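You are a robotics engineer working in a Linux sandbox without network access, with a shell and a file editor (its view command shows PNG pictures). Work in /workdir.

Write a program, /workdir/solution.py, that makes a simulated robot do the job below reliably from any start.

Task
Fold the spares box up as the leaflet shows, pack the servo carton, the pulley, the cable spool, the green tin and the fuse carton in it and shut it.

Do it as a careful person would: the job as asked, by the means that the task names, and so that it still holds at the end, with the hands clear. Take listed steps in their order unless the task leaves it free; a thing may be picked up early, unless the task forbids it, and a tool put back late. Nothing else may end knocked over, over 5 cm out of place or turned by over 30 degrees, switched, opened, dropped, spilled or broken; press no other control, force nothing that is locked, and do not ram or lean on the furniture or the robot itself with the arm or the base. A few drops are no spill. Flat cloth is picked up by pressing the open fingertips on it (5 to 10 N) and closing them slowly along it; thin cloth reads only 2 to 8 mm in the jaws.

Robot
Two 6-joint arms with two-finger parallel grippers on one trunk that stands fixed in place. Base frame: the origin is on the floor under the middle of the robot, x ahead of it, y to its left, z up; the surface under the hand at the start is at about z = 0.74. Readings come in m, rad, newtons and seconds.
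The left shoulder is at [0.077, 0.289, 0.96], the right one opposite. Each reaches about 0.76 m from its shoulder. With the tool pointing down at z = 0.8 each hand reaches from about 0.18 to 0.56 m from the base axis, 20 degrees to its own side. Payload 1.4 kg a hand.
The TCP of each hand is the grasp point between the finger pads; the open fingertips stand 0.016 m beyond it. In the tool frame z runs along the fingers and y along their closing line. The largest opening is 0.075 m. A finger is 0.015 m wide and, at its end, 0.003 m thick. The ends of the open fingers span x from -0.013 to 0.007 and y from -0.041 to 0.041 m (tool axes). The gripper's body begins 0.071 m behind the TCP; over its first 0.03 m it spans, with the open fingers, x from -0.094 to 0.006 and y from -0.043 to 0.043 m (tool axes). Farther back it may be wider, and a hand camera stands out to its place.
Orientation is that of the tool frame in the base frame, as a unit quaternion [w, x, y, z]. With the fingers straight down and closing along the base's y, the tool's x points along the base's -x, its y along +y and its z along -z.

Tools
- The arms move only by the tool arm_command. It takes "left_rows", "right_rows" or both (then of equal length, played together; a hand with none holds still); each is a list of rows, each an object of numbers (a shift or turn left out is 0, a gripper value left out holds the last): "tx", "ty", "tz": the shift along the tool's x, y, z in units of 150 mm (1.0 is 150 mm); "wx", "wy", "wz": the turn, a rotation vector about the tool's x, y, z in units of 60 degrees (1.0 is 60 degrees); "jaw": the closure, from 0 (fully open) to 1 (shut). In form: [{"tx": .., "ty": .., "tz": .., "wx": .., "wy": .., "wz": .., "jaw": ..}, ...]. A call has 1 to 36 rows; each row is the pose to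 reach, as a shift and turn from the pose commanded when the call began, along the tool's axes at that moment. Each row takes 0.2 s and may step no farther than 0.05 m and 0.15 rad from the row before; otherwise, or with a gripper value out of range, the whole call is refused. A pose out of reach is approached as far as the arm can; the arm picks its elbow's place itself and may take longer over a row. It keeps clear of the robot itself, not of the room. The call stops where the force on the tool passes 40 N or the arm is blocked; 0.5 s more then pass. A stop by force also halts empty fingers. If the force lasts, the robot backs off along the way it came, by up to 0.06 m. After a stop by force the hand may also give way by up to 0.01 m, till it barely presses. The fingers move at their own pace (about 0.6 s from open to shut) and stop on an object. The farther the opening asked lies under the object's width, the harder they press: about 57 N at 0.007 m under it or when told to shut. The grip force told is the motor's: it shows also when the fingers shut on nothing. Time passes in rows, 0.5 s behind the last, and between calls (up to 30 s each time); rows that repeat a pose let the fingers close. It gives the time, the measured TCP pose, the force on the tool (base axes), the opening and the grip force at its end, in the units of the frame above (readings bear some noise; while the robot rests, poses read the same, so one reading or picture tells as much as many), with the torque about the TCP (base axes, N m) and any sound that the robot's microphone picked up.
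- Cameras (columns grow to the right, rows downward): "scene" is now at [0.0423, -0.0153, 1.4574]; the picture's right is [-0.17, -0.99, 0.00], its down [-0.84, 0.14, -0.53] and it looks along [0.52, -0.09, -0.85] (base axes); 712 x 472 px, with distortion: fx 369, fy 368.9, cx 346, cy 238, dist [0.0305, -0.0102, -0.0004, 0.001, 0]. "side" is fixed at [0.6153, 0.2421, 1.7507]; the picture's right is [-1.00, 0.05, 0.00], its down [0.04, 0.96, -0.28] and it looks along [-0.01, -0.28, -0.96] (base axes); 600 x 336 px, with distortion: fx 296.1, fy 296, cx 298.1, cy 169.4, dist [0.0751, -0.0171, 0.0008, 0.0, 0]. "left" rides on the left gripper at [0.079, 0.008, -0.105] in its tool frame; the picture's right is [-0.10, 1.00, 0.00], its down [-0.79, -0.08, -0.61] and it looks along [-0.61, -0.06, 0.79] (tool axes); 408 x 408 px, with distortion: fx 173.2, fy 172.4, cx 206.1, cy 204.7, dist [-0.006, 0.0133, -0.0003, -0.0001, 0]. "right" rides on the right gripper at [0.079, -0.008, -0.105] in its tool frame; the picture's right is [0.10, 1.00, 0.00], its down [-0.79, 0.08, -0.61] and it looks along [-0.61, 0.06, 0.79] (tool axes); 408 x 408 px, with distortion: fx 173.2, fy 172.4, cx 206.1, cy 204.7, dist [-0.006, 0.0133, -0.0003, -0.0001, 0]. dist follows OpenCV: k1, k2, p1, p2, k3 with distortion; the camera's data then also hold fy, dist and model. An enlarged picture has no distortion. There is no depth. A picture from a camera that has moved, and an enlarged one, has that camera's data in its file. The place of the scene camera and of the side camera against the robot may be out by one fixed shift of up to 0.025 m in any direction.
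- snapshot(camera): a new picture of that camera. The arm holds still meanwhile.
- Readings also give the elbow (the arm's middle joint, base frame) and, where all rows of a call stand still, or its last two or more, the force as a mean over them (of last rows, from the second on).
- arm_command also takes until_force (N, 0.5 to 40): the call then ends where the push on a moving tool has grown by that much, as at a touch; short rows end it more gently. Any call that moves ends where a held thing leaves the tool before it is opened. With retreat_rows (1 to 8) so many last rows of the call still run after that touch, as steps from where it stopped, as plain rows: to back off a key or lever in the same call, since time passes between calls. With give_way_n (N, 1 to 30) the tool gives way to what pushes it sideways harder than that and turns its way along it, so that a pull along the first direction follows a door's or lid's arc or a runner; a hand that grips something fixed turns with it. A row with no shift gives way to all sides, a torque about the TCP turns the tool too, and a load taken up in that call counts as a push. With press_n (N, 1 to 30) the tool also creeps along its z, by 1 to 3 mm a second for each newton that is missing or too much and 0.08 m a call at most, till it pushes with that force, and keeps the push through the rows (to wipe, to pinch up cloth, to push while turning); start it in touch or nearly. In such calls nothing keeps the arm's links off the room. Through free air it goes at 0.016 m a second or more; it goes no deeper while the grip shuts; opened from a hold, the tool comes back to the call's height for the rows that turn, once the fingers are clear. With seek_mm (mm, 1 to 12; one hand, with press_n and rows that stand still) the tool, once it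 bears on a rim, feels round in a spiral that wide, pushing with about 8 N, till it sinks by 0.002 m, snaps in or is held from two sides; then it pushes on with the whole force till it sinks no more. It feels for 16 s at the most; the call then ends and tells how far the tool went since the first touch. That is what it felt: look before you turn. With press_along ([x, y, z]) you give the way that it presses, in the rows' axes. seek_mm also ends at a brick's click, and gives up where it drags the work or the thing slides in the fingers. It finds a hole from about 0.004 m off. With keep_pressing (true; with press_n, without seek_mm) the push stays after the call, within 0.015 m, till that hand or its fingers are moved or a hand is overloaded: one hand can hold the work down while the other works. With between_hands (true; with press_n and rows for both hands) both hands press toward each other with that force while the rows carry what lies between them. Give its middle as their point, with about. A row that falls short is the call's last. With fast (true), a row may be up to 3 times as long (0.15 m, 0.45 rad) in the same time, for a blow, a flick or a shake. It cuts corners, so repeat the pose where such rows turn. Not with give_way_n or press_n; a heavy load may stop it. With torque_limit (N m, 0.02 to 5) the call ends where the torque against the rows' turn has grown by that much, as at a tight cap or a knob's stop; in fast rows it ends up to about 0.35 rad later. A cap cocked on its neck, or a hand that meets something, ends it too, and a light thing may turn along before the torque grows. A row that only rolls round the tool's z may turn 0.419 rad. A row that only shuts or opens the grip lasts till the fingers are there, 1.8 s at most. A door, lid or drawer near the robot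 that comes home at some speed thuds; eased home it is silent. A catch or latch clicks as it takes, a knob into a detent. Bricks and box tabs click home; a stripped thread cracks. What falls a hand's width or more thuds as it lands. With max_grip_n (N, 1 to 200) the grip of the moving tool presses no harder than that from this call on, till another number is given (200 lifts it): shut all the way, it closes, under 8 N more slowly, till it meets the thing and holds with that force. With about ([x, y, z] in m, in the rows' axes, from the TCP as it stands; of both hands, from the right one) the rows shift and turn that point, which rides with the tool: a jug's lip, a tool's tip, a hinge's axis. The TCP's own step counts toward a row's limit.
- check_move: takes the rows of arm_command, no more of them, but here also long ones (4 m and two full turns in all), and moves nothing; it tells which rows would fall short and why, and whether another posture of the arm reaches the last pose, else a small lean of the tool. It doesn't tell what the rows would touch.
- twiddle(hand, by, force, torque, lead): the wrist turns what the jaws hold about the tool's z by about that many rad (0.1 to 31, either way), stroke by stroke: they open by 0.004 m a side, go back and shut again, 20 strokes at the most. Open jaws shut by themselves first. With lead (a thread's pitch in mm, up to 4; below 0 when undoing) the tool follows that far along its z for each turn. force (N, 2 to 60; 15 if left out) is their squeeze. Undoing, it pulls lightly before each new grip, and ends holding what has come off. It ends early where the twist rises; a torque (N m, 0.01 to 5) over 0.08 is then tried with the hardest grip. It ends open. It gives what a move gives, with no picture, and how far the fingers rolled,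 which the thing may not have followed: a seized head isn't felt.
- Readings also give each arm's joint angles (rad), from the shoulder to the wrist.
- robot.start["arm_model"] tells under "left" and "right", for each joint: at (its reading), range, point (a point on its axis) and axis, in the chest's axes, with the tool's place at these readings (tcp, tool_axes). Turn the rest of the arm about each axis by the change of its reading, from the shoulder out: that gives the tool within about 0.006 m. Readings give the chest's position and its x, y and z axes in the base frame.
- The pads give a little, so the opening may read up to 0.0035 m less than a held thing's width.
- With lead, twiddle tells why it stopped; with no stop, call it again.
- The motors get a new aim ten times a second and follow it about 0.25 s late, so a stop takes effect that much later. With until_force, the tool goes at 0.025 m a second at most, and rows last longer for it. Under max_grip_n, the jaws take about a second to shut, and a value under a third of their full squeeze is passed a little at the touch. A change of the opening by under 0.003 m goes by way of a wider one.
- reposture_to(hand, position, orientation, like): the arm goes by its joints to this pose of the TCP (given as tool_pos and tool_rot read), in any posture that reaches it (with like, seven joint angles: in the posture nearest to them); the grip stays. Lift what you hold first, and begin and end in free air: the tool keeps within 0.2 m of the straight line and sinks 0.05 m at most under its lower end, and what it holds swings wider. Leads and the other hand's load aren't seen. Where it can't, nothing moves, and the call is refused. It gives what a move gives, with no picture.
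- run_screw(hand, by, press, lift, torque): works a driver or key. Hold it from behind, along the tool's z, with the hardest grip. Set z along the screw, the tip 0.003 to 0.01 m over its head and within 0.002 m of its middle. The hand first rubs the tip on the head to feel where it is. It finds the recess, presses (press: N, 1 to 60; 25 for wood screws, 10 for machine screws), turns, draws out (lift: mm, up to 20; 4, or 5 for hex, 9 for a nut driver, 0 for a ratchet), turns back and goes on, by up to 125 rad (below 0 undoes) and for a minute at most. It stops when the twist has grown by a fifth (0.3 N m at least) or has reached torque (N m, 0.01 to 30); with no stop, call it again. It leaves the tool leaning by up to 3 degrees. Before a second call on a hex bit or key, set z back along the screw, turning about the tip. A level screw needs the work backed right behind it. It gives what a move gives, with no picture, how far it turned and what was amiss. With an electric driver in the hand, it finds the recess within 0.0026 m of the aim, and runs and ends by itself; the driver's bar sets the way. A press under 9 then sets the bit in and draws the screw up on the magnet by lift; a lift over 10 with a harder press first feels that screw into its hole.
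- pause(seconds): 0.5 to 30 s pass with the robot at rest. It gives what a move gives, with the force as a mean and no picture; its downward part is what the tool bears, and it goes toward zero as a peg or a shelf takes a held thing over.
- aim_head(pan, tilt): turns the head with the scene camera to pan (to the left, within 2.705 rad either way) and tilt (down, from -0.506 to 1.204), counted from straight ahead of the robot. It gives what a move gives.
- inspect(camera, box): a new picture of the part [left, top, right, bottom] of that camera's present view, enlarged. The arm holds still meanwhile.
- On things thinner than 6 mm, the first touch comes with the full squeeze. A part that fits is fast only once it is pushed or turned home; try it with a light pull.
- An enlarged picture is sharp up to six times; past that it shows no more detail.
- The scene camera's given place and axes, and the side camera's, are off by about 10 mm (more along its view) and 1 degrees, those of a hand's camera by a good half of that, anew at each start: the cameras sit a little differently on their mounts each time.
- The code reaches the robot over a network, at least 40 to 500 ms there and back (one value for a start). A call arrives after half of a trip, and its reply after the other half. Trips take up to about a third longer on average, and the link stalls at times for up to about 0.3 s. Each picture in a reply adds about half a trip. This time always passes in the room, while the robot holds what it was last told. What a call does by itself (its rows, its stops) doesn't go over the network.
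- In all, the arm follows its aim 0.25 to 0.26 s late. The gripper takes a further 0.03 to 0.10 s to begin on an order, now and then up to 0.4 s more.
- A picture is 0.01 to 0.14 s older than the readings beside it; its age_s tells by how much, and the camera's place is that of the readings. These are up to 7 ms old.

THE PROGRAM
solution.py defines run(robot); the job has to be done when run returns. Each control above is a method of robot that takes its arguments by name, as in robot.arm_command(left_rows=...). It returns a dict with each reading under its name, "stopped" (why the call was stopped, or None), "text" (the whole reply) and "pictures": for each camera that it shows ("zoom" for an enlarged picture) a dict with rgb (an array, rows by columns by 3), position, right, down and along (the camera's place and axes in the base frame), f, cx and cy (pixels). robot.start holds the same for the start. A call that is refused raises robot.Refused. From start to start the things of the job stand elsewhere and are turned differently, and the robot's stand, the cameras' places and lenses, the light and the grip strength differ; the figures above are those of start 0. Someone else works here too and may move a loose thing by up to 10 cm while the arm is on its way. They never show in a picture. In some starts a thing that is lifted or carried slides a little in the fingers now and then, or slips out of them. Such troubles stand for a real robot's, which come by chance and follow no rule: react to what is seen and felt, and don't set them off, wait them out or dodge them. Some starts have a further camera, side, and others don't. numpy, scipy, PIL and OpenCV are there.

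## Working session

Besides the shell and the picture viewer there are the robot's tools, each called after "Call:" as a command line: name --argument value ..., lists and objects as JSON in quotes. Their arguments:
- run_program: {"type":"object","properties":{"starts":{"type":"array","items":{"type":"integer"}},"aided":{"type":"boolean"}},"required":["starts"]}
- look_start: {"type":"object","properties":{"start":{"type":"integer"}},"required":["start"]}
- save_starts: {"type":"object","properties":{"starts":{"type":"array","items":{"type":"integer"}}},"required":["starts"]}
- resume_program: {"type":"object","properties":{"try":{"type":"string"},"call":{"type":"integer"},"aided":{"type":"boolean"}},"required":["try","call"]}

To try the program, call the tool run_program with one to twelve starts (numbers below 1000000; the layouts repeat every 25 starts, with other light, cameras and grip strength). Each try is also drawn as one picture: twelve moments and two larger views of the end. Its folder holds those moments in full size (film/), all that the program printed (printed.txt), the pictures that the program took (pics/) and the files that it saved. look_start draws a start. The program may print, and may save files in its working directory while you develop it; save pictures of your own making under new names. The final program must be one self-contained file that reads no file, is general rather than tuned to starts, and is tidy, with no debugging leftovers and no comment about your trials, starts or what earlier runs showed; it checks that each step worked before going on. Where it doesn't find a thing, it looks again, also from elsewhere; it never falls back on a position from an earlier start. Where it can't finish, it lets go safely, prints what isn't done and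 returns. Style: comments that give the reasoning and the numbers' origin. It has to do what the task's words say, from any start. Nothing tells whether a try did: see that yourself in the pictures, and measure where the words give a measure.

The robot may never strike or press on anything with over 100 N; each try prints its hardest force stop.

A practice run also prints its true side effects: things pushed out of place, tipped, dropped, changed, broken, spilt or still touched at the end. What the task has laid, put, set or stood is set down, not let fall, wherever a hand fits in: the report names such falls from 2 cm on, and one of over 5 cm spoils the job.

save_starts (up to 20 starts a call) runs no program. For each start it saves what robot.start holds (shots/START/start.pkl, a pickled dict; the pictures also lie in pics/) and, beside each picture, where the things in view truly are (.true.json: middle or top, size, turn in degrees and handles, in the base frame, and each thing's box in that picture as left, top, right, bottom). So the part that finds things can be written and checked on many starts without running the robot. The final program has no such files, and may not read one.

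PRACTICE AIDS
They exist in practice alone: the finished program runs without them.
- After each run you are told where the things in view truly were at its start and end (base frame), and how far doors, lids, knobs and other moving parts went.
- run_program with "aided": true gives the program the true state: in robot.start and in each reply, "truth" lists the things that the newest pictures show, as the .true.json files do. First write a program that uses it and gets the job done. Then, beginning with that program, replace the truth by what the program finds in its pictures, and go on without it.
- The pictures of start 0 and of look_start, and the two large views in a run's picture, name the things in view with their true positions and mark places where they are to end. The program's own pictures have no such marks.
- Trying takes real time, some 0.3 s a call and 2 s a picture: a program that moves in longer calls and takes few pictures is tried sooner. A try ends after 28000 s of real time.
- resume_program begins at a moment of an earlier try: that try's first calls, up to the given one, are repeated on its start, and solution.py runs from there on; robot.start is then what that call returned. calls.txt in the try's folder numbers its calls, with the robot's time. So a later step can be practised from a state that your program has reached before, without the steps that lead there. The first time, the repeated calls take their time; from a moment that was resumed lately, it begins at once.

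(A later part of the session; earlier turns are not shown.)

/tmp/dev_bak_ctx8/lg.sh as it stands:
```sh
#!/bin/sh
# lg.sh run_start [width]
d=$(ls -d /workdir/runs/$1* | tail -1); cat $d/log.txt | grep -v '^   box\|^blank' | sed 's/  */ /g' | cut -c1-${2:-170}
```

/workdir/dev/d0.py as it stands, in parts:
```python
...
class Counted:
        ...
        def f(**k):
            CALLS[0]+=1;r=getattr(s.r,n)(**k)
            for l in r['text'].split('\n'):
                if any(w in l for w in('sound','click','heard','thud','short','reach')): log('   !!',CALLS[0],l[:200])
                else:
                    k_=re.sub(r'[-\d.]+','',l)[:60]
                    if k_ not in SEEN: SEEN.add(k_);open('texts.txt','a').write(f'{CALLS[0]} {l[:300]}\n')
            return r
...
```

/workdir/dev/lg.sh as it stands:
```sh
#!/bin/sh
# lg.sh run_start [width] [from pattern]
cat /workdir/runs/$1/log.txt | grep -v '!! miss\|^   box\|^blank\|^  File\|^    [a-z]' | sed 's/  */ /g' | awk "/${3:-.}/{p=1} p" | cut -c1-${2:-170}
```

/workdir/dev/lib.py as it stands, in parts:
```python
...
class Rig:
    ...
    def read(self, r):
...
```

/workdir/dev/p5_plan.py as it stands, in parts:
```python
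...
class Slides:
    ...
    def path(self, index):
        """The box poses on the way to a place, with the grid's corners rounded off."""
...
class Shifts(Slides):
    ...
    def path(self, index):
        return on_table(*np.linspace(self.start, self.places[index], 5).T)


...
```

```bash
cd /workdir/dev; cat p8_pack.py
```

```text
    # ------------------------------------------------------------ packing

    def spy(self, hand, names, near, reach):
        """Looks for things in the hand camera's free view; returns those that it finds."""
        camera, picture = self.rig[hand].camera, self.rig.zoom(hand, FREE_VIEW)
        found = {}
        for name in names:
            T, score = find_thing(picture, camera, name, near, reach)
            log('   spy', name, ints([*T[:2, 3], yaw_of(T)]), round(score, 2))
            expected = name in self.things and np.linalg.norm((T - self.things[name])[:3, 3]) < 12
            if score > (FAINT if expected else CLEAR):
                # On the bare table it stands lower than the plane that it was matched on.
                top = TABLE_Z + THINGS[name].size[2]
                T[:2, 3] += (T - camera)[:2, 3] * (TRAY_FLOOR - self.floor_under(T)) / (camera[2, 3] - top)
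                found[name] = T
        return found, picture

    def in_box(self, T):
        return bool((np.abs(apply(inverse(self.box), T[:3, 3])[:2]) < (HALF_W, HALF_D)).all())

    def floor_under(self, T):
        on_tray = self.tray is not None and loaded_tray(self.tray).distance(T[:3, 3]) < 0
        return TRAY_FLOOR if on_tray else CARD if self.in_box(T) else 0.0

    def find_things(self):
        """Finds the tray and all that isn't packed yet: on the tray, where it was last, and then all around."""
        missing = [name for name in THINGS if name not in self.packed]
        tray = on_table(550, 100, 0) if self.tray is None else self.tray
        spots = [tray[:3, 3], *(self.things[name][:3, 3] for name in missing if name in self.things and not self.floor_under(self.things[name])),
                 *apply(tray, [[0, 90, 0], [0, -90, 0]]), self.box[:3, 3], (tray + self.box)[:3, 3] / 2,
                 *(tray[:3, 3] + 190 * direction for direction in COMPASS[::2]), *(self.box[:3, 3] + 190 * direction for direction in COMPASS[::2])]
        for k, spot in enumerate(spots):
            try:
                hand = self.view(apply(inverse(self.box), spot), 260 if k else 340)
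            except Failed:
                continue
            if not k:
                self.measure_tray(hand, tray)
            found = self.spy(hand, missing, spot, 250)[0]
            self.things.update(found)
            missing = [name for name in missing if name not in found]
            if not missing:
                return
        raise Failed(f'the {missing[0]} cannot be found')

    def measure_tray(self, hand, near):
        tray = find_tray(self.rig.picture(hand), self.rig[hand].camera, near, self.room.support > 10)
        log('   tray', tray is not None and ints([*tray[:2, 3], yaw_of(tray)]))
        if tray is not None:
            self.tray = tray
            self.room = self.room.having([loaded_tray(tray)])
        return tray is not None

    def surroundings(self, but=None):
        """What the fingers have to miss near a thing: the other things, the tray's rim and the box's walls."""
        prisms = [THINGS[name].prism(self.box @ self.packed[name] if name in self.packed else T) for name, T in self.things.items() if name != but]
        for k, sign in itertools.product((0, 1), (1, -1)) if self.tray is not None and but else ():
            prisms.append(Prism(self.tray @ pose(sign * np.eye(3)[k] * (TRAY[k] / 2 - 3)), np.where(np.arange(2) == k, 6, TRAY), TRAY_RIM))
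        return prisms + [wall.within(self.box) for wall in WALLS]

    def box_seen_from(self, T):
        return cKDTree(apply(inverse(T) @ self.box, box_points(self.angles).data))

    def picks(self, name, shift=None):
        """The best way for each hand and kind of grasp, as (hand, kind) -> (score, way); or after a shift of the tray."""
        T = self.things[name]
        if shift is None:
            ways = Ways(grasps(name, self.floor_under(T), T, self.surroundings(name)), self.box_seen_from(T))
        else:
            ways, T = Ways(grasps(name), box_points({})), pose(shift * (self.floor_under(T) == TRAY_FLOOR)) @ T
        ways.shuffle(self.failures.get(name, 0))
        found = {}
        for hand, arm in self.rig.arms.items():
            for way, cost, margin in zip(ways.ways, ways.cost, ways.margins(arm.model, self.room.having([]), T[None])[0]):
                if margin >= TIGHT and margin - cost > found.get((hand, way.kind), [-np.inf])[0]:
                    found[hand, way.kind] = margin - cost, way
        return found

    def packing(self, name, shift=None):
        """The Step for setting a thing down in the box, from a grasp that is nearly as easy as the best."""
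        picks, kinds = self.picks(name, shift), {}
        enough = min(10, max((score for score, _ in picks.values()), default=0) - 3)
        for (hand, kind), (score, _) in picks.items():
            if score >= enough:
                kinds.setdefault(kind, []).append(hand)
        return Step(Ways(drops(name, kinds, self.packed), box_points(self.angles)), self.angles)

    def tray_grip(self, goal, walls):
        things = [THINGS[name].prism(inverse(self.tray) @ T) for name, T in self.things.items() if name not in self.packed]
        return choose(self.rig, self.room.having([]), self.tray, Ways(rim_grips(inverse(self.tray) @ goal, things), walls))

    def get_ready(self):
        """Finds the things, slides the box to where they can all go in, and draws the tray nearer if some are out of reach."""
        self.find_things()
        # The hand's measure of the tray's place is the better one, unless the tray has been shifted since the start.
        if self.home is None or (not self.drawn and self.tray_at_home()):
            self.home = self.tray
        for name, T in self.things.items():
            # What has fallen into the box is left there if the fingers cannot get at it.
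            if name not in self.packed and self.in_box(T) and not self.picks(name):
                self.packed[name] = inverse(self.box) @ T
                self.done.add(name)
        loose = {name: T for name, T in self.things.items() if name not in self.packed}
        if not loose or (self.packed and all(self.packing(name).choose(self.rig, self.room, self.box) for name in loose)):
            return
        slides = Slides(self.rig, self.room, self.box, self.angles, slide_grips(self.angles, (0, -30, 30), (0,)))
        lid, tried, best = plan_step('lid', self.angles), [], None
        for shift in [np.zeros(3)] if self.tray is None else pulls(self.rig, self.room, self.tray, loose):
            if any(np.linalg.norm(shift - before) < 55 for before in tried):
                continue
            # Even the raised lid has to keep off the tray and its track, and off that of the hand on its rim.
            reserved = [Prism(pose(shift * part) @ self.tray, TRAY, 200) for part in (0, 0.5, 1) if self.tray is not None]
            if shift.any():
                grip = self.tray_grip(pose(shift) @ self.tray, box_points({}))
                if grip is None:
                    continue
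                reserved.append(Sweep([self.tray @ key.T for key in grip.way.keys], 30))
            room = self.room.having(reserved=self.room.reserved + reserved)
            path, scores = best_place(self.rig, room, slides, [self.packing(name, shift) for name in loose], [lid], 0.004)
            log('pull', ints(shift), ints(scores))
            tried.append(shift)
            if scores.min() > (best[0] + 2 if best else -np.inf):
                best = scores.min(), shift, path, room
            if len(tried) == 5 or (best and best[0] > 10):
                break
        if best is None:
            raise Failed('the things and the box cannot be brought within reach of one hand')
        _, shift, path, room = best
        self.slide(path)
        self.room = room
        if shift.any():
            self.draw_tray(pose(shift) @ self.tray)
            self.find_things()

    def draw_tray(self, goal):
        rig, choice = self.rig, self.tray_grip(goal, self.box_seen_from(self.tray))
        if choice is None:
            raise Failed('no hand can get at the tray')
        hand, keys = choice.hand, [key.within(self.tray) for key in choice.way.keys]
        log('== draw', hand, round(choice.score), ints((goal - self.tray)[:2, 3]), round(wrap(yaw_of(goal) - yaw_of(self.tray))))
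        self.park(other(hand))
        self.go(hand, keys[0])
        rig.move(hand, keys[1].raised(22), hold=1)
        rig.settle(hand)
        rig.move(hand, keys[1].raised(0), keys[1], step=6, hold=1)
        rig.grip(hand, 0, 6, max_grip_n=200)
        T(self, hand, 'rim')
        if not 1 < rig[hand].width < 12:
            raise Failed("the fingers missed the tray's rim")
        start, self.drawn = rig[hand].at, True
        stopped = rig.move(hand, *[key.with_jaw(0) for key in keys[2:4]], step=12, hold=1)
        if not stopped:
            rig.settle(hand, within=4)
        T(self, hand, 'drawn')
        turn = rot(UP, yaw_of(rig[hand].at @ inverse(start)))
        moved = pose((rig[hand].at[:3, 3] - turn @ start[:3, 3]) * [1, 1, 0], turn)
        self.things.update({name: moved @ T_ for name, T_ in self.things.items() if self.floor_under(T_) == TRAY_FLOOR})
        self.tray = moved @ self.tray
        self.room = self.room.having([loaded_tray(self.tray)])
        rig[hand].trim = np.zeros(6)
        rig.move(hand, Key(rig[hand].at))
        self.let_go(hand, 30, 45)
        if stopped:
            raise Failed('the tray would not slide')

    def count_things(self):
        """Looks into the box. What isn't where it was put has to be looked for and packed again."""
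        missing = list(THINGS)
        # Glare can wash out a glossy top, so each further look is from another slant.
        for slant, distance in ((0, 260), (25, 230), (-25, 230), (0, 190)):
            hand = self.view([0, 0, 0], distance, [rot(EY, slant) @ -UP])
            self.refresh(hand)
            camera, picture = self.rig[hand].camera, self.rig.zoom(hand, FREE_VIEW)
            missing = [name for name in missing if find_thing(picture, camera, name, (self.box @ self.packed[name])[:3, 3], 22)[1] < FAINT]
            log('count', distance, missing)
            if not missing:
                return
        self.packed = {name: T for name, T in self.packed.items() if name not in missing}
        self.done -= {'things', *missing}
        raise Failed(f'the {missing[0]} is not in the box')

    def tray_at_home(self):
        """The task allows 50 mm and 30 degrees; the rest is left for errors of measuring."""
        return np.linalg.norm((self.home - self.tray)[:3, 3]) < 22 and abs(wrap(yaw_of(self.home) - yaw_of(self.tray))) < 12

    def put_back_tray(self):
        """Looks at the tray, and draws it back to where it stood at the start if it isn't there."""
        for _ in range(4) if self.home is not None else ():
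            spot = apply(inverse(self.box), self.tray[:3, 3])
            for slant, distance in ((0, 340), (25, 380), (-25, 380)):
                if self.measure_tray(self.view(spot, distance, [rot(EY, slant) @ -UP]), self.tray):
                    break
            if self.tray_at_home():
                break
            self.draw_tray(self.home)
        if self.home is not None and not self.tray_at_home():
            raise Failed('the tray is not back in its place')
        self.drawn, self.room = False, self.room.having(reserved=[])

    def pick(self, name, hand, kind):
        """Comes over a thing, follows it if it has been moved, and lifts it. Returns the grasp's key in the base frame."""
        rig, arm = self.rig, self.rig[hand]
        self.park(other(hand))
        for _ in range(4):
            before = self.things[name]
            way = self.picks(name).get((hand, kind), [0, None])[1]
            if way is None:
                raise Failed(f'the {name} is out of reach')
            self.go(hand, way.keys[0].within(before))
            seen = self.spy(hand, [name], before[:3, 3], 130)[0].get(name)
            if seen is None:
                raise Failed(f'the {name} is not where it was')
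            turn = wrap(2 * (yaw_of(seen) - yaw_of(before))) / 2
            self.things[name] = on_table(*seen[:2, 3], yaw_of(before) + turn)
            if np.linalg.norm((seen - before)[:2, 3]) < 14 and abs(turn) < 10:
                break
        else:
            raise Failed(f'the {name} does not stay put')
        key = way.keys[1].within(self.things[name])
        rig.move(hand, key.raised(32), hold=1)
        rig.settle(hand)
        rig.move(hand, key, step=10, hold=1)
        if arm.lag > 12:
            raise Failed(f'the fingers met something beside the {name}')
        rig.settle(hand)
        T(self, hand, 'at ' + name)
        # The heaviest thing needs about 2 N; 25 N is ample and doesn't crush a carton.
        rig.grip(hand, 0, 6, max_grip_n=25)
        T(self, hand, 'gripped')
        if abs(arm.width + 1.5 - kind[1]) > 5:
            raise Failed(f'the fingers missed the {name}')
        return key

    def set_down(self, hand, key, width):
        """Lowers the held thing to a key and 3 mm on, so that it stands before the fingers open."""
        rig, arm = self.rig, self.rig[hand]
        rig.move(hand, key.raised(46).with_jaw(0), hold=1)
        rig.settle(hand)
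        rig.move(hand, key.raised(-3).with_jaw(0), step=8, hold=1)
        T(self, hand, 'down')
        if abs(arm.width + 1.5 - width) > 6 or arm.at[2, 3] > key.T[2, 3] + 11:
            return False
        arm.load = None
        rig.grip(hand, key.jaw, 3, max_grip_n=200)
        rig.move(hand, key, key.raised(OVER), step=12, hold=1)
        return True

    def holds_still(self, hand):
        """Tells whether a thing is still between the fingers; the narrowest is 32 mm wide."""
        self.rig.grip(hand, 0, 4)
        if self.rig[hand].width < 18:
            self.rig[hand].load = None
        return self.rig[hand].load is not None

    def put_aside(self, hand):
        """Lowers a thing that cannot be taken anywhere else straight down, till it stands on something."""
        arm = self.rig[hand]
        if self.holds_still(hand):
            drop = apply(arm.at, arm.load)[:, 2].min() - TABLE_Z
            self.rig.move(hand, Key(pose(-drop * UP) @ arm.at, 0), step=6, hold=1, until_force=8)
            arm.load = None
            self.rig.move(hand, *[Key(arm.at, min(75.0, arm.width + 14))] * 3, max_grip_n=200)

    def pack(self, name, choice):
        rig, hand, arm, way, thing = self.rig, choice.hand, self.rig[choice.hand], choice.way, THINGS[name]
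        key, width = self.pick(name, hand, way.kind), way.kind[1]
        arm.load = apply(inverse(key.T) @ self.things[name], thing.corners(self.floor_under(self.things[name])))
        try:
            rig.move(hand, key.raised(OVER if self.in_box(key.T) else LIFT).with_jaw(0), step=12, hold=1)
            T(self, hand, 'lifted')
            for _ in range(3):
                planned = self.box
                if arm.width < width - 8:
                    break
                self.go(hand, way.keys[0].within(planned).with_jaw(0))
                self.refresh(hand)
                if np.linalg.norm(apply(self.box, RIM[::100]) - apply(planned, RIM[::100]), axis=1).max() > 25:
                    continue
                if self.set_down(hand, way.keys[1].within(self.box), width):
                    self.packed[name] = way.place
                    T(self, hand, 'packed ' + where(self, name))
                    return
                rig.move(hand, way.keys[0].within(self.box).with_jaw(0), step=12, hold=1)
            raise Failed(f'the {name} could not be set down in the box')
        except Failed:
            if not self.holds_still(hand):
                self.things[name] = on_table(*arm.at[:2, 3], 0)
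                raise Failed(f'the {name} slipped out of the fingers') from None
            self.go(hand, key.raised(OVER).with_jaw(0))
            self.set_down(hand, key, arm.width + 1.5)
            raise
```

```bash
cd /workdir/dev; cat mm.py; ls ../runs/077_start118/pics | grep -v json | wc -l; grep -n '' ../runs/077_start118/calls.txt | sed -n '558,592p' | cut -c1-150; grep -n '!! miss\|^   box' ../runs/077_start118/log.txt | sed -n '1,2p'; awk '/^== pulley/{p=1} p' ../runs/077_start118/log.txt | head -30 | cut -c1-120 | grep '!!\|box'
```

```text
# mm.py run cols width n1 n2 ... (picture numbers or a-b) -> dev/a.png
import sys,glob,os
from PIL import Image,ImageDraw
d=sorted(glob.glob('/workdir/runs/*'))[-1] if sys.argv[1]=='last' else glob.glob(f'/workdir/runs/{sys.argv[1]}*')[0]
cols,w=int(sys.argv[2]),int(sys.argv[3]);F=sorted(glob.glob(d+'/pics/*.png'),key=lambda f:int(os.path.basename(f).split('_')[0]))
sel=[]
for a in sys.argv[4:]:
    if a[0]=='-': sel+=F[int(a):];continue
    lo,hi=(a.split('-')+[a])[:2] if '-' in a else (a,a)
    sel+=[f for f in F if int(lo)<=int(os.path.basename(f).split('_')[0])<=int(hi)]
if os.path.exists('/workdir/dev/a.png'): os.remove('/workdir/dev/a.png')
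ims=[Image.open(f).convert('RGB') for f in sel];h=max(int(i.size[1]*w/i.size[0]) for i in ims)
M=Image.new('RGB',(cols*w,h*((len(ims)+cols-1)//cols)))
for k,(f,i) in enumerate(zip(sel,ims)):
    i=i.resize((w,int(i.size[1]*w/i.size[0])),Image.LANCZOS);ImageDraw.Draw(i).text((3,3),os.path.basename(f)[:-4],fill=(255,255,0));M.paste(i,(k%cols*w,k//cols*h))
M.save('/workdir/dev/a.png');print(len(sel))
252
558:558 1323.8 s arm_command
559:559 1325.9 s arm_command
560:560 1328.9 s arm_command
561:561 1329.0 s snapshot
562:562 1330.4 s arm_command
563:563 1331.4 s arm_command
564:564 1332.4 s arm_command
565:565 1333.5 s arm_command
566:566 1335.7 s arm_command
567:567 1337.7 s arm_command
568:568 1339.0 s arm_command
569:569 1339.1 s snapshot
570:570 1340.2 s arm_command
571:571 1341.3 s arm_command
572:572 1342.3 s arm_command
573:573 1343.3 s arm_command
574:574 1345.6 s arm_command
575:575 1347.6 s arm_command
576:576 1348.9 s arm_command
577:577 1349.0 s snapshot
578:578 1350.1 s arm_command
579:579 1352.4 s arm_command
580:580 1354.4 s arm_command
581:581 1355.8 s arm_command
582:582 1358.0 s arm_command
583:583 1359.2 s arm_command
584:584 1360.2 s arm_command
585:585 1361.2 s arm_command
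586:586 1362.3 s arm_command
587:587 1363.1 s arm_command
588:588 1365.3 s arm_command
589:589 1366.8 s arm_command
590:590 1368.0 s arm_command
591:591 1369.6 s arm_command
592:592 1371.1 s arm_command
20:   box [ 383.6 -207.6] -91.2
24:   box [ 384.4 -212. ] -90.9
   box [322.2 -63.2] -179.9
   box [322.2 -63.4] -179.8
   box [321.7 -63.7] -179.9
   !! astray 586 left (5 35 -9) (-2 -5 1)
588 down at(-101 -156 48) lag(0 -7 -42) w45.4 F(7 5 24) box (361 24 742 -157 0) 
FAILED the pulley could not be set down in the box 
   box [333.2  38.6] -174.1
   box [333.3  38.3] -174.1
   box [333.7  32. ] -174.3
609 holds at(-112 -30 23) lag(0 -0 -1) w2.1 F(1 -0 0) box (337 47 741 -172 0) 
610 slid 10/10 at(-89 70 22) lag(-2 1 -0) w2.1 F(1 -2 -0) box (325 -43 742 -178 0) 
```

```bash
cd /workdir/dev; cat p6_things.py
```

```text
# ---------------------------------------------------------------- the things to pack

class Thing:
    """A thing's size, its white label's size, the hue (0 is red, 120 green) and depth of the colour around
    that label, and its place in the box. All but the place were measured on close pictures."""

    def __init__(self, size, label, hue, depth, cell):
        self.size, self.label, self.hue, self.depth, self.cell = np.array(size, float), np.array(label, float), hue, depth, cell
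        self.round = size[0] == size[1]

    def corners(self, floor):
        return np.concatenate([at_height(loop(self.size[:2], self.round, 8), floor + z) for z in (0, self.size[2])])

    def prism(self, T):
        return Prism(T, self.size[:2], TRAY_FLOOR + self.size[2], self.size[0] / 2 * self.round)


# The three small things go in a row at the front and the two large ones behind them. That leaves over
# 20 mm for the fingers beside each, and the wings and the flap their room along the walls.
THINGS = {'servo carton': Thing((56, 42, 26), (48, 33), 216, 0.65, (37, 33)),
          'pulley': Thing((48, 48, 24), (0, 0), 45, 0.5, (-37, 34)),
          'cable spool': Thing((42, 42, 24), (30, 30), 358, 0.65, (63, -28)),
          'green tin': Thing((39, 39, 25), (32, 32), 147, 0.25, (-2, -28)),
          'fuse carton': Thing((46, 32, 22), (40, 26), 48, 0.65, (-64, -27))}


def loop(size, is_round, count=24):
    """Points round a circle or a rectangle of this size."""
    if is_round:
        return np.array([[cos(a), sin(a)] for a in np.arange(count) * 360 / count]) * size / 2
    along = np.linspace(-0.75, 0.75, count // 4)
    return np.array([(a, s)[::way] for s in (1, -1) for way in (1, -1) for a in along]) * size / 2


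# Bare card and the other things score 0.35 at most. Glare lowers a thing's own score, so less will do where it is expected.
CLEAR, FAINT = 0.55, 0.42


def find_thing(picture, camera, name, near, reach):
    """The pose of a thing that stands upright within reach of a place, with a score up to 1.

    The picture is redrawn on the plane of the thing's top, in logarithms of the colours. Their
    differences across the label's edge are the same in shade and light and under any colour cast.
    """
    thing, pad = THINGS[name], 36
    span = np.arange(-reach - pad, reach + pad + 1.0)
    xy = near[:2] + np.stack(np.meshgrid(span, span, indexing='ij'), -1)
    top = TABLE_Z + TRAY_FLOOR + thing.size[2]
    colour = cv2.GaussianBlur(from_above(picture, camera, np.log(picture.rgb.astype('f4') + 8), xy, top), (0, 0), 0.7)
    along, across = (colour @ np.float32([cos(hue), cos(hue - 120), cos(hue - 240)]) for hue in (thing.hue, thing.hue + 90))

    def at(image, offset):
        i, j = np.round(offset).astype(int) + pad
        return image[i:i + 2 * reach + 1, j:j + 2 * reach + 1]

    if thing.label.any():
        rim = (thing.size[:2] - thing.label).min() / 2
        yaws = [0] if thing.round else np.arange(0, 180, 5)
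        pairs = np.stack([loop(thing.label + rim, thing.round), loop(thing.label - 4, thing.round)], 1)
        white = colour.min(-1)

        def contrast(a, b):
            tinted = at(along, a) - at(along, b) - np.abs(at(across, a) - at(across, b))
            return np.tanh(np.minimum(2.5 * tinted / thing.depth, 4 * (at(white, b) - at(white, a))))

        scores = []
        for yaw in yaws:
            # The weakest side counts extra, or any white corner on the blue table would pass for the blue carton.
            sides = [sum(contrast(*pair) for pair in side) / len(side) for side in np.split(pairs @ rot(UP, yaw)[:2, :2].T, 4)]
            scores.append(0.6 * np.mean(sides, axis=0) + 0.4 * np.min(sides, axis=0))
        scores = np.array(scores)
    else:
        # The pulley has no label and is coloured much like the card; its dark 8 mm bore gives it away.
        yaws, light = [0], colour.mean(-1)
        edge = np.mean([np.tanh(np.linalg.norm(at(colour, p * 21.5) - at(colour, p * 26.5), axis=-1) / 0.25) for p in loop(2, True)], axis=0)
        face = np.min([at(light, p) for r in (16, 26) for p in loop(r, True, 8)], axis=0)
        bore = np.tanh((face - np.max([at(light, p) for p in loop(3, True, 4)], axis=0)) / 0.2)
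        warm = np.tanh(np.min([at(along, p) for p in loop(30, True, 8)], axis=0) * 2.5 / thing.depth)
        scores = (np.minimum(bore, warm) * edge)[None]
    k, i, j = np.unravel_index(scores.argmax(), scores.shape)
    # The peak is flat, so its middle is taken.
    ks, di, dj = np.nonzero(scores > scores.max() - 0.04)
    close = np.hypot(di - i, dj - j) < 6
    yaw = yaws[k] + np.mean(wrap(2 * (np.array(yaws)[ks[close]] - yaws[k]))) / 2
    return on_table(*(near[:2] - reach + [di[close].mean(), dj[close].mean()]), yaw), float(scores.max())


# The fingers' outer faces over their first 56 mm, and the walls that they have to pass.
FINGERS = np.array([[5 - part * (10 + 0.85 * d), s * (3 + 0.3 * d), -d] for d in np.arange(0, 57, 4.0) for part in (0, 0.5, 1) for s in (1, -1)])
WALLS = [Prism(pose([x, y, 0]), size, 46) for x, y, size in ((-HALF_W, 0, (4, 150)), (HALF_W, 0, (4, 150)), (0, -73, (225, 10)),
                                                             (-85, 71, (54, 6)), (85, 71, (54, 6)))]
# The part of a hand camera's picture that the fingers leave free.
FREE_VIEW = [70, 0, 342, 272]
# How high a thing is lifted off the tray and held over the box, to pass the other things and the walls.
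LIFT, OVER = 42.0, 58.0


def finger_room(T, jaw, prisms):
    points = apply(T, FINGERS + np.sign(FINGERS[:, 1:2]) * EY * jaw / 2)
    return min((prism.distance(points).min() for prism in prisms), default=AMPLE)


def grasp(turn, pitch, floor):
    """The tool pose, in a thing's frame, that has the pads' middle on its axis and the tips just off the floor."""
    R = rot(UP, turn) @ rot(EY, pitch) @ axes(-UP, EX)
    return pose([*(R @ [3, 0, 10])[:2], floor + 3.5 + 5 * abs(sin(pitch))], R)


def grasps(name, floor=TRAY_FLOOR, T=np.eye(4), prisms=()):
    """Ways to pick up a thing that stands at T. Their kind, the pitch and the width gripped, has to be kept till it is set down."""
    thing = THINGS[name]
    for turn, pitch in itertools.product(range(0, 360, 20 if thing.round else 90), (0, 15, -15, 25, -25, 34, 42)):
        G, width = grasp(turn, pitch, floor), thing.size[int(turn % 180 == 0)]
        room, jaw = max((min(finger_room(T @ G, jaw, prisms), 10) - (75 - jaw) / 8, jaw) for jaw in (75, width + 14))
        if room > 0:
            key = Key(G, jaw)
            yield Way([key.raised(60), key], 0.005 * pitch ** 2 + 10 - room + 2 * (width > thing.size[1]), kind=(pitch, width))


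def drops(name, kinds, packed):
    """Ways to set a thing down in the box; kinds maps each kind of grasp to the hands that can pick it up so.

    It goes to its own place, unless another thing has come to lie there.
    """
    thing = THINGS[name]
    there = WALLS + [THINGS[n].prism(T) for n, T in packed.items()]
    to_come = [t.prism(pose([*t.cell, 0], rot(UP, 90))) for n, t in THINGS.items() if n != name and n not in packed]
    outline_ = at_height(loop(thing.size[:2] + 4 * (not thing.round), thing.round), 10)
    for cells in ([thing.cell], list(itertools.product(range(-75, 76, 25), (-30, 3, 36)))):
        ways = []
        for cell, turn, ((pitch, width), hands) in itertools.product(cells, range(0, 360, 15), kinds.items()):
            T = pose([*cell, 0], rot(UP, turn + 90 * (width > thing.size[1])))
            key, edge = Key(pose([*cell, 0]) @ grasp(turn, pitch, CARD), width + 10), apply(T, outline_)
            room = min(finger_room(key.T, key.jaw, there), *(prism.distance(edge).min() for prism in there))
            if room > 2:
                spare = min((prism.distance(edge).min() for prism in to_come), default=AMPLE)
                cost = 0.003 * pitch ** 2 + 1.5 * max(0, 8 - room) + 0.5 * np.clip(8 - spare, 0, 12)
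                ways.append(Way([key.raised(OVER), key], cost, hands, kind=(pitch, width), place=T))
        if ways:
            break
    return ways


def rim_grips(move, prisms):
    """Ways to draw the tray to a pose in its own frame, by its rim. A pull through its middle doesn't turn it.

    Where the rim is far away, the hand has to lean outwards; the inner tip then comes down only as
    the fingers close, so it starts further in.
    """
    for turn, part in itertools.product(range(0, 360, 90), np.linspace(-1, 1, 9)):
        side, (length, depth) = rot(UP, turn), TRAY[::-1 if turn % 180 else 1]
        point = np.array([part * (length / 2 - 30), 2.5 - depth / 2, 0])
        lever = abs(cross(unit(move[:3, 3] + 1e-6), side @ point)[2])
        for flip, pitch, tilt in itertools.product((0, 180), (0, -15, 15, -28, 28), (0, 14, 27)) if lever < 130 else ():
            R = rot(EX, tilt) @ rot(UP, flip) @ rot(EY, pitch) @ axes(-UP, EX)
            G = pose([0, 0, 0], side) @ pose(point + [0, tilt / 7, TRAY_FLOOR + 1 + 5 * abs(sin(pitch))], R)
            room = finger_room(G, 30, prisms)
            if room > 3:
                keys = [Key(blend(np.eye(4), move, s) @ G, 30, -2 * UP) for s in (0, 0.5, 1)]
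                yield Way([keys[0].raised(45), *keys, keys[2].raised(45)], 0.1 * abs(pitch) + 0.3 * tilt + lever / 12 + max(0, 10 - room))


def pulls(rig, room, tray, things):
    """Shifts of the tray that bring all these things (name -> pose) within reach, the best first."""
    shifts = np.array([np.zeros(3)] + [mm * rot(UP, a) @ EX for mm in range(30, 241, 30) for a in range(0, 360, 15)])
    moves = np.array([pose(shift) for shift in shifts])
    ease = np.full(len(shifts), 20.0)
    for name, T in things.items():
        ways, rides = Ways(grasps(name), box_points({})), loaded_tray(tray).distance(T[:3, 3]) < 0
        places = moves @ T if rides else np.broadcast_to(T, moves.shape)
        ease = np.minimum(ease, np.max([ways.scores(arm.model, room.having([]), places) for arm in rig.arms.values()], axis=0))
    edges = apply_each(moves @ tray, at_height(loop(TRAY, False), 6))
    fits = (room.having([]).distance(edges).min(1) > 0) & (on_map(room.support, (moves @ tray)[:, :3, 3]) > 70)
    fits[0] = True
    # Moving the tray at all takes time and may go wrong, so it has to gain something.
    value = np.where(fits, ease - np.linalg.norm(shifts, axis=1) / 40 - 5 * shifts.any(1), -np.inf)
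    return [shifts[i] for i in np.argsort(-value) if np.isfinite(value[i])]
```

```bash
cd /workdir/dev; ls ../runs/077_start118/pics | grep -v json | sed -n '130,160p' | tr '\n' ' '; python3 - <<'E'
import re
L=open('/workdir/runs/077_start118/calls.txt').read().splitlines()
n=0
for l in L:
    if 'snapshot' in l or 'inspect' in l:
        n+=1
        if 540<int(l.split()[0])<605: print(n,l)
E
```

```text
564_zoom.png 573_left.png 580_zoom.png 588_left.png 595_zoom.png 602_left.png 609_zoom.png 616_left.png 624_left.png 633_left.png 653_scene.png 655_right.png 656_right.png 659_left.png 660_zoom.png 662_left.png 669_left.png 671_zoom.png 676_scene.png 678_right.png 679_right.png 682_left.png 683_zoom.png 686_zoom.png 688_zoom.png 691_zoom.png 693_zoom.png 695_left.png 696_zoom.png 699_left.png 711_left.png 131 547 1305.8 s snapshot
132 554 1316.8 s inspect
133 561 1329.0 s snapshot
134 569 1339.1 s snapshot
135 577 1349.0 s snapshot
136 597 1378.4 s snapshot
137 599 1384.3 s snapshot
138 600 1384.8 s snapshot
139 603 1394.3 s snapshot
140 604 1394.7 s inspect
```

```bash
cd /workdir/dev; python3 mm.py 077_start118 3 420 616-656
```

```text
6
```

View /workdir/dev/a.png

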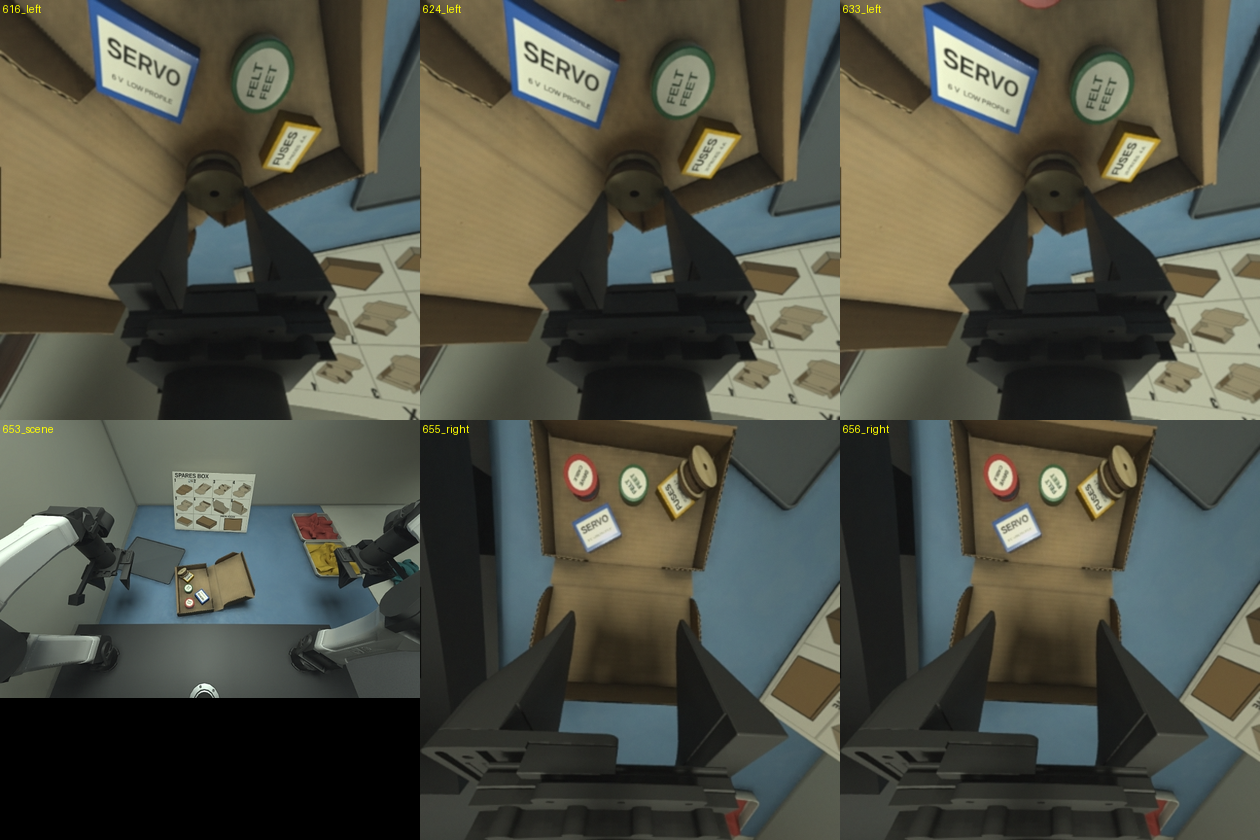

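```bash
cd /workdir/dev; grep -n 'RAISE' -B12 -A48 p6_fold.py | sed -n 1,110p; for s in 107 118 123 43 48; do ./lg.sh 077_start$s 130 '^== front' | grep -m3 '== front\| lift'; done
```

```text
122-def ear_pushes(name, rest):
123-    wall = box_points({PANELS[name][0]: 88}, [n for n in PANELS if n != PANELS[name][0]])
124-    for (deg, direction), first, turn in itertools.product(leans(14, 28), range(-140, 121, 20), (0, 45, 90)):
125-        lean, rolls = leant(direction, deg), (first, first + turn)
126-        keys, overhang = ear_keys(name, rest, lean, rolls, 4)
127-        if overhang < 0.38 and wall.query(np.concatenate([apply(key.T, NOSE) for key in keys]))[0].min() > 6:
128-            yield Way([keys[0].raised(60), *keys, keys[3].raised(60)], 0.1 * deg + 0.02 * turn + 15 * overhang, lean=lean, rolls=rolls)
129-
130-
131-# The front wall, its top and the inner wall are three creases in a row, and whichever bears the
132-# largest moment takes all the bend. These paths come from a static model of that. A row gives a
133-# fingertip's y and z, the force (y, z) needed there, the hand's outward lean and its opening.
134:# RAISE is for the outer pad, which drags the edge upwards so that the front wall's crease goes first.
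135:RAISE = [(-179, 5, 0, 0, 0, 66), (-168, 6, 1, 1, 0, 66), (-158, 20, 2, 3, 0, 60), (-143, 38, 2.5, 3, 0, 50),
136-         (-123, 55, 3, 3, 0, 40), (-99, 67, 3, 2, 0, 34), (-72, 70, 3, 0, 0, 30)]
137-# ROLL is for the inner tip. It keeps pushing inwards till the outer finger is low enough to catch the
138-# front wall, which the lean brings about sooner; then both go down astride the doubled wall.
139-ROLL = [(-154, 66, 0, 0, 0, 10), (-110, 76, 1, 0, 0, 40), (-76, 79, 2, -1, 6, 52), (-48, 73, 1, -2, 12, 52),
140-        (-37, 60, 1, -4, 12, 56), (-35, 50, 0, -6, 12, 58), (-44, 44, -1, -8, 12, 56), (-45, 36, -1, -10, 12, 46),
141-        (-44, 28, 0, -10, 8, 37), (-46, 19, 0, -8, 4, 32), (-66.6, 15, 0, 0, 0, 10)]
142-# ROLL_AGAIN is for a wall that has sprung open again, whose top and inner wall already point inwards.
143-# The outer tip stands it upright and keeps it so, while the inner tip comes down on the inner wall.
144-ROLL_AGAIN = [(-44, 58, 0, 0, 20, 75), (-7, 58, 4, 0, 20, 75), (-41, 59, 4, 0, 23, 40), (-42, 46, 4, -3, 18, 38),
145-              (-45, 36, 3, -7, 12, 34), (-44, 28, 2, -9, 8, 35), *ROLL[-2:]]
146-
147-
148-def front_keys(path, x, flip, pitch):
149-    keys = []
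150-    for y, z, fy, fz, lean, jaw in path:
151-        R = rot(EX, lean) @ rot(EY, pitch) @ axes(-UP, [flip, 0, 0])
152-        tip, inward = np.array([x, y, z + 5 * abs(sin(pitch))]), R[:, 1] * np.sign(R[1, 1])
153:        keys.append(Key(pose(tip + inward * (jaw / 2 if path is RAISE else -jaw / 2 - 1.5), R), jaw, [0, fy, fz], at=tip))
154-    return keys
155-
156-
157-def roll_path(angles):
158-    return ROLL_AGAIN if angles.get('top', 0) + angles.get('inner', 0) > 80 else ROLL
159-
160-
161-def front_ways(angles):
162-    for shape in itertools.product((0, -35, 35, -65, 65), (1, -1), (0, -10, 10, -20, 20)):
163:        up, over = front_keys(RAISE, *shape), front_keys(roll_path(angles), *shape)
164-        keys = [over[0].raised(40), over[0], over[len(over) // 2 - 1], over[-1].raised(70), over[-1]]
165-        yield Way([up[0].raised(60), up[0], up[-1]] * (angles.get('front', 0) < 27) + keys, 0.03 * abs(shape[0]) + 0.3 * abs(shape[2]), shape=shape)
166-
167-
168-def tips_down(degrees, directions):
169-    """Turns of a leaning hand, each with the shut fingers' points about their lowest one."""
170-    for deg, direction, roll in itertools.product(degrees, directions, range(0, 360, 30)):
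171-        R = leant(direction, deg) @ axes(-UP, [cos(roll), sin(roll), 0])
172-        nose = NOSE @ R.T
173-        lowest = np.average(nose[:8], axis=0, weights=np.exp(-2 * nose[:8, 2]))
174-        yield deg, R, lowest, nose - lowest
175-
176-
177-def top_presses():
178-    """Shut fingers on the wall top, which drives the inner wall's tabs into their slots."""
179-    for (deg, R, lowest, nose), x in itertools.product(tips_down((15, 30, 42), COMPASS), (-90, -45, 45, 90)):
180-        key = Key(pose([x, -72.5, 48] - lowest, R), 0, -18 * UP)
181-        # The fingers' 10 mm long ends are surest to meet the 9 mm wide top if they lie across it.
182-        yield Way([key.raised(45), key], 0.08 * deg + 0.3 * (10 - np.ptp(nose[nose[:, 2] < 2, 1])))
183-
184-
185-def slide_grips(angles, pitches, ys):
186-    """Ways to take the box along: by a side wall, or under the open fingertips while it has none."""
187-    tip = angles.get('floor', 0)
188-    names = [name for name in SIDES if angles.get(name, 0) > 55]
189-    keys = [(Key(tipped(tip) @ G, ASTRIDE), 0.15 * abs(pitch - tip) + 0.03 * abs(y)) for G, pitch, y in wall_grips(names, tip + np.array(pitches), ys)]
190-    for y, direction, pitch in () if names else itertools.product((0, 170), COMPASS[::2], pitches):
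191-        G = pose([0, y, CARD + 5 * abs(sin(pitch))], axes(-UP, direction) @ rot(EY, pitch))
192-        keys.append((Key(G, 75, -14 * UP), 0.15 * abs(pitch) + 0.02 * y))
193-    lid = box_points(angles, set(PANELS) - set(carried_by('lid')))
194-    return Ways([Way([key.raised(70), key], cost) for key, cost in keys], lid)
195-
196-
197-def viewpoints(spot, distance, sights):
198-    """Ways for a hand camera to look at a spot along one of these lines, or nearly.
199-
200-    The spot is 12 degrees off the fingers' direction, where they hide nothing.
201-    """
202-    for (deg, direction), roll in itertools.product(leans(18, 36, 52), range(0, 360, 30)):
203-        R = leant(direction, deg) @ axes(-UP, [cos(roll), sin(roll), 0])
204-        sight = R @ [-sin(12), 0, cos(12)]
205-        yield Way([Key(pose(spot - distance * sight - R @ LENS, R), 75)], 30 * (1 - (sights @ sight).max()))
206-
207-
208-def tipping(G, deg):
209-    """The key for a grip G on a side wall when the floor is tipped so far; the table takes the back crease's moment."""
210-    return Key(tipped(deg) @ G, 0, -UP * deg / 18, at=np.array([G[0, 3], 121.7, 0]))
211-
== front left 1 cost 1.9 [(0.6, 0), (np.float64(3.1), 0)] t 587
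225 lift at(-65 -53 78) lag(0 -4 -8) w30.8 F(1 -3 3) lfe=86 iw=8 wt=46 fw=72 rfe=84 
228 lifted at(-63 -160 102) lag(-0 0 4) w9.9 F(-1 1 -0) iw=1 wt=25 lfe=84 rfe=79 fw=40 
== front left 13 cost 5.0 [(0.6, 0), (np.float64(0.7), 0)] t 628
245 lift at(-62 -50 76) lag(-3 -7 -5) w29.8 F(0 -3 2) lfe=85 iw=8 wt=48 rs=78 fw=76 rfe=86 
248 lifted at(-64 -164 100) lag(-0 1 7) w9.0 F(-0 1 -1) iw=2 wt=26 lfe=75 rfe=79 fw=44 
== front left 13 cost 8.0 [(1.8, 0), (np.float64(0.1), 0)] t 662
232 lift at(63 -57 76) lag(2 0 -4) w29.8 F(1 -3 1) ls=81 rfe=82 iw=8 wt=48 fw=67 lfe=84 
235 lifted at(64 -159 105) lag(-1 -1 2) w9.3 F(2 1 -0) iw=1 wt=26 rfe=76 fw=37 
== front left 19 cost 1.9 [(0.9, 0), (np.float64(3.0), 0)] t 619
239 lift at(-64 -51 76) lag(-1 -6 -6) w30.9 F(-1 -5 2) lfe=85 iw=9 wt=48 fw=73 rs=78 
242 lifted at(-64 -162 102) lag(0 1 4) w9.0 F(-0 2 0) iw=2 wt=26 lfe=82 fw=44 
== front left 8 cost 8.0 [(1.8, 0), (np.float64(0.1), 0)] t 993
379 lift at(64 -60 73) lag(1 3 -1) w30.7 F(1 -2 2) ls=80 rfe=80 iw=8 wt=54 fw=62 box (326 -219 741 122 0) 
382 lifted at(59 -161 105) lag(-0 -2 3) w9.4 F(1 1 -1) iw=1 wt=29 rfe=77 fw=34 
```

```bash
cd /workdir/dev; grep -h ' lift at\| lifted at.*fw\|^== front' ../runs/07[0-5]*/log.txt ../runs/06[5-9]*/log.txt 2>/dev/null | sed 's/  */ /g' | grep ' lift at' | cut -c1-110 | head -60
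```

```text
237 lift at(-63 -54 76) lag(-2 -3 -6) w30.2 F(1 -4 2) lfe=86 iw=8 wt=44 fw=74 ls=80 
276 lift at(-65 -51 76) lag(0 -6 -6) w30.3 F(0 -3 1) lfe=85 iw=7 wt=46 rs=78 fw=76 rfe=86 
263 lift at(82 -62 71) lag(-17 5 1) w30.2 F(-1 -4 3) ls=79 iw=11 wt=62 fw=56 lfe=80 box (351 -215 741 142 0) 
271 lift at(80 -68 63) lag(-15 11 8) w30.8 F(1 -5 1) rfe=82 iw=5 ls=77 wt=46 fw=66 lfe=82 
261 lift at(-65 -54 73) lag(0 -3 -3) w30.2 F(1 -3 1) lfe=86 iw=7 wt=50 fw=73 
227 lift at(63 -56 74) lag(2 -1 -3) w29.8 F(1 -2 2) iw=7 wt=52 fw=70 ls=79 
321 lift at(-61 -53 73) lag(-4 -4 -3) w30.0 F(-0 -2 3) lfe=86 iw=10 wt=50 fw=74 ls=80 rfe=85 
229 lift at(-65 -51 74) lag(0 -6 -4) w29.7 F(0 -4 2) lfe=84 iw=7 wt=49 rs=79 fw=76 rfe=86 
262 lift at(64 -60 75) lag(1 3 -4) w31.2 F(2 -3 3) rfe=79 iw=9 wt=52 fw=63 
258 lift at(-65 -53 75) lag(0 -4 -5) w30.4 F(-1 -4 1) lfe=85 iw=8 wt=49 fw=73 ls=77 
297 lift at(63 -55 78) lag(2 -2 -7) w30.5 F(1 -3 2) rfe=84 iw=8 wt=46 ls=77 fw=71 rs=78 lfe=84 
282 lift at(-62 -57 74) lag(-3 -0 -4) w30.7 F(2 -5 2) lfe=84 iw=8 wt=53 fw=69 ls=79 
260 lift at(64 -51 72) lag(1 -6 -2) w30.7 F(0 -4 2) rfe=86 iw=8 wt=54 rs=79 fw=74 ls=76 
234 lift at(62 -55 78) lag(3 -2 -7) w30.5 F(2 -3 2) rfe=83 iw=8 ls=80 wt=47 fw=71 lfe=85 
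257 lift at(-65 -54 73) lag(0 -3 -3) w30.4 F(0 -6 2) lfe=86 iw=7 wt=53 ls=81 fw=72 
244 lift at(62 -58 72) lag(3 1 -1) w29.9 F(0 -2 2) rfe=82 iw=7 wt=56 fw=67 
252 lift at(71 -59 63) lag(-6 2 8) w29.9 F(-0 -3 2) rfe=86 wt=43 ls=74 fw=79 lfe=86 
267 lift at(-65 -51 76) lag(-0 -6 -6) w31.0 F(-1 -3 2) lfe=86 iw=8 wt=48 ls=80 fw=75 
326 lift at(-65 -54 74) lag(0 -3 -4) w29.6 F(1 -4 1) lfe=84 iw=7 wt=50 fw=73 ls=75 rs=78 
236 lift at(-66 -50 74) lag(1 -7 -4) w30.7 F(1 -3 1) lfe=85 iw=7 wt=48 fw=76 rs=75 
218 lift at(69 -57 73) lag(-4 -0 -3) w30.2 F(1 -2 2) ls=79 iw=8 wt=62 fw=56 box (451 20 741 -38 0) 
247 lift at(-66 -57 72) lag(1 -0 -2) w30.5 F(1 -3 1) lfe=82 iw=7 wt=51 fw=68 
254 lift at(-65 -51 75) lag(0 -6 -5) w30.3 F(1 -4 1) lfe=85 iw=6 wt=44 fw=78 rs=76 
354 lift at(-66 -47 75) lag(1 -10 -5) w30.6 F(-0 -4 3) lfe=87 iw=8 wt=42 ls=78 fw=81 rs=78 
271 lift at(65 -56 77) lag(-0 -1 -5) w31.0 F(2 -2 2) rfe=82 iw=8 ls=78 wt=52 fw=67 rs=74 lfe=83 
269 lift at(65 -54 76) lag(0 -3 -4) w30.3 F(-0 -2 3) rfe=85 iw=7 wt=49 fw=72 rs=78 lfe=84 
239 lift at(-67 -52 77) lag(2 -5 -7) w30.8 F(-0 -4 2) rs=78 lfe=85 iw=8 wt=45 fw=72 ls=78 rfe=85 box (403 -132
239 lift at(62 -54 73) lag(3 -3 -1) w29.8 F(-0 -2 2) rfe=84 iw=7 wt=50 ls=78 fw=72 lfe=85 
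248 lift at(65 -57 76) lag(0 0 -4) w30.4 F(1 -3 2) rfe=83 iw=8 ls=78 wt=48 fw=69 lfe=84 
253 lift at(-64 -55 76) lag(-1 -2 -5) w30.4 F(-3 -0 2) lfe=82 iw=10 wt=58 ls=78 fw=65 
235 lift at(64 -57 74) lag(1 -0 -2) w30.3 F(1 -2 1) rfe=83 iw=7 wt=51 ls=76 fw=70 lfe=84 
222 lift at(-65 -51 77) lag(0 -6 -7) w30.8 F(-0 -3 3) lfe=84 iw=8 wt=44 rs=78 fw=76 rfe=86 
246 lift at(64 -52 79) lag(1 -5 -7) w30.9 F(2 -5 2) rfe=83 iw=9 wt=49 fw=71 
321 lift at(63 -56 75) lag(2 -1 -3) w29.9 F(1 -3 1) rfe=84 iw=6 ls=80 wt=47 fw=72 lfe=85 
253 lift at(63 -57 76) lag(2 -0 -4) w29.6 F(1 -3 2) iw=8 wt=54 fw=67 ls=78 
253 lift at(-64 -51 77) lag(-1 -6 -7) w30.7 F(-1 -3 1) lfe=85 iw=8 wt=45 ls=77 fw=75 
220 lift at(-65 -56 74) lag(0 -1 -4) w31.0 F(1 -2 2) iw=7 wt=47 fw=72 rs=77 
223 lift at(-63 -52 75) lag(-2 -5 -5) w29.8 F(1 -5 4) lfe=89 iw=10 wt=57 fw=67 
240 lift at(63 -59 73) lag(2 2 -1) w30.9 F(2 -3 1) iw=7 wt=54 fw=67 lfe=84 
232 lift at(-66 -52 74) lag(1 -5 -4) w30.7 F(0 -3 2) lfe=82 iw=8 rs=78 wt=58 fw=69 rfe=84 
264 lift at(62 -58 74) lag(3 1 -3) w30.4 F(-0 -2 3) iw=10 wt=52 ls=80 fw=66 lfe=84 
```

```bash
cd /workdir/dev; cat > pc.py <<'E'
# pc.py run lo hi: picture numbers of the calls lo..hi
import sys,glob,os
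d=glob.glob(f'/workdir/runs/{sys.argv[1]}*')[0]
F=sorted((os.path.basename(f) for f in glob.glob(d+'/pics/*.png')),key=lambda f:int(f.split('_')[0]))
F=[f for f in F if int(f.split('_')[0])>0]
C=[int(l.split()[0]) for l in open(d+'/calls.txt') if 'snapshot' in l or 'inspect' in l]
F=F[len(F)-len(C):]
print(' '.join(f.split('_')[0] for c,f in zip(C,F) if int(sys.argv[2])<=c<=int(sys.argv[3])))
E
python3 pc.py 077_start119 264 305; python3 mm.py 077_start119 3 440 $(python3 pc.py 077_start119 264 305 | cut -d' ' -f1,2,3,4,5,7)
```

```text
312 314 318 327 335 344 351 353
6
```

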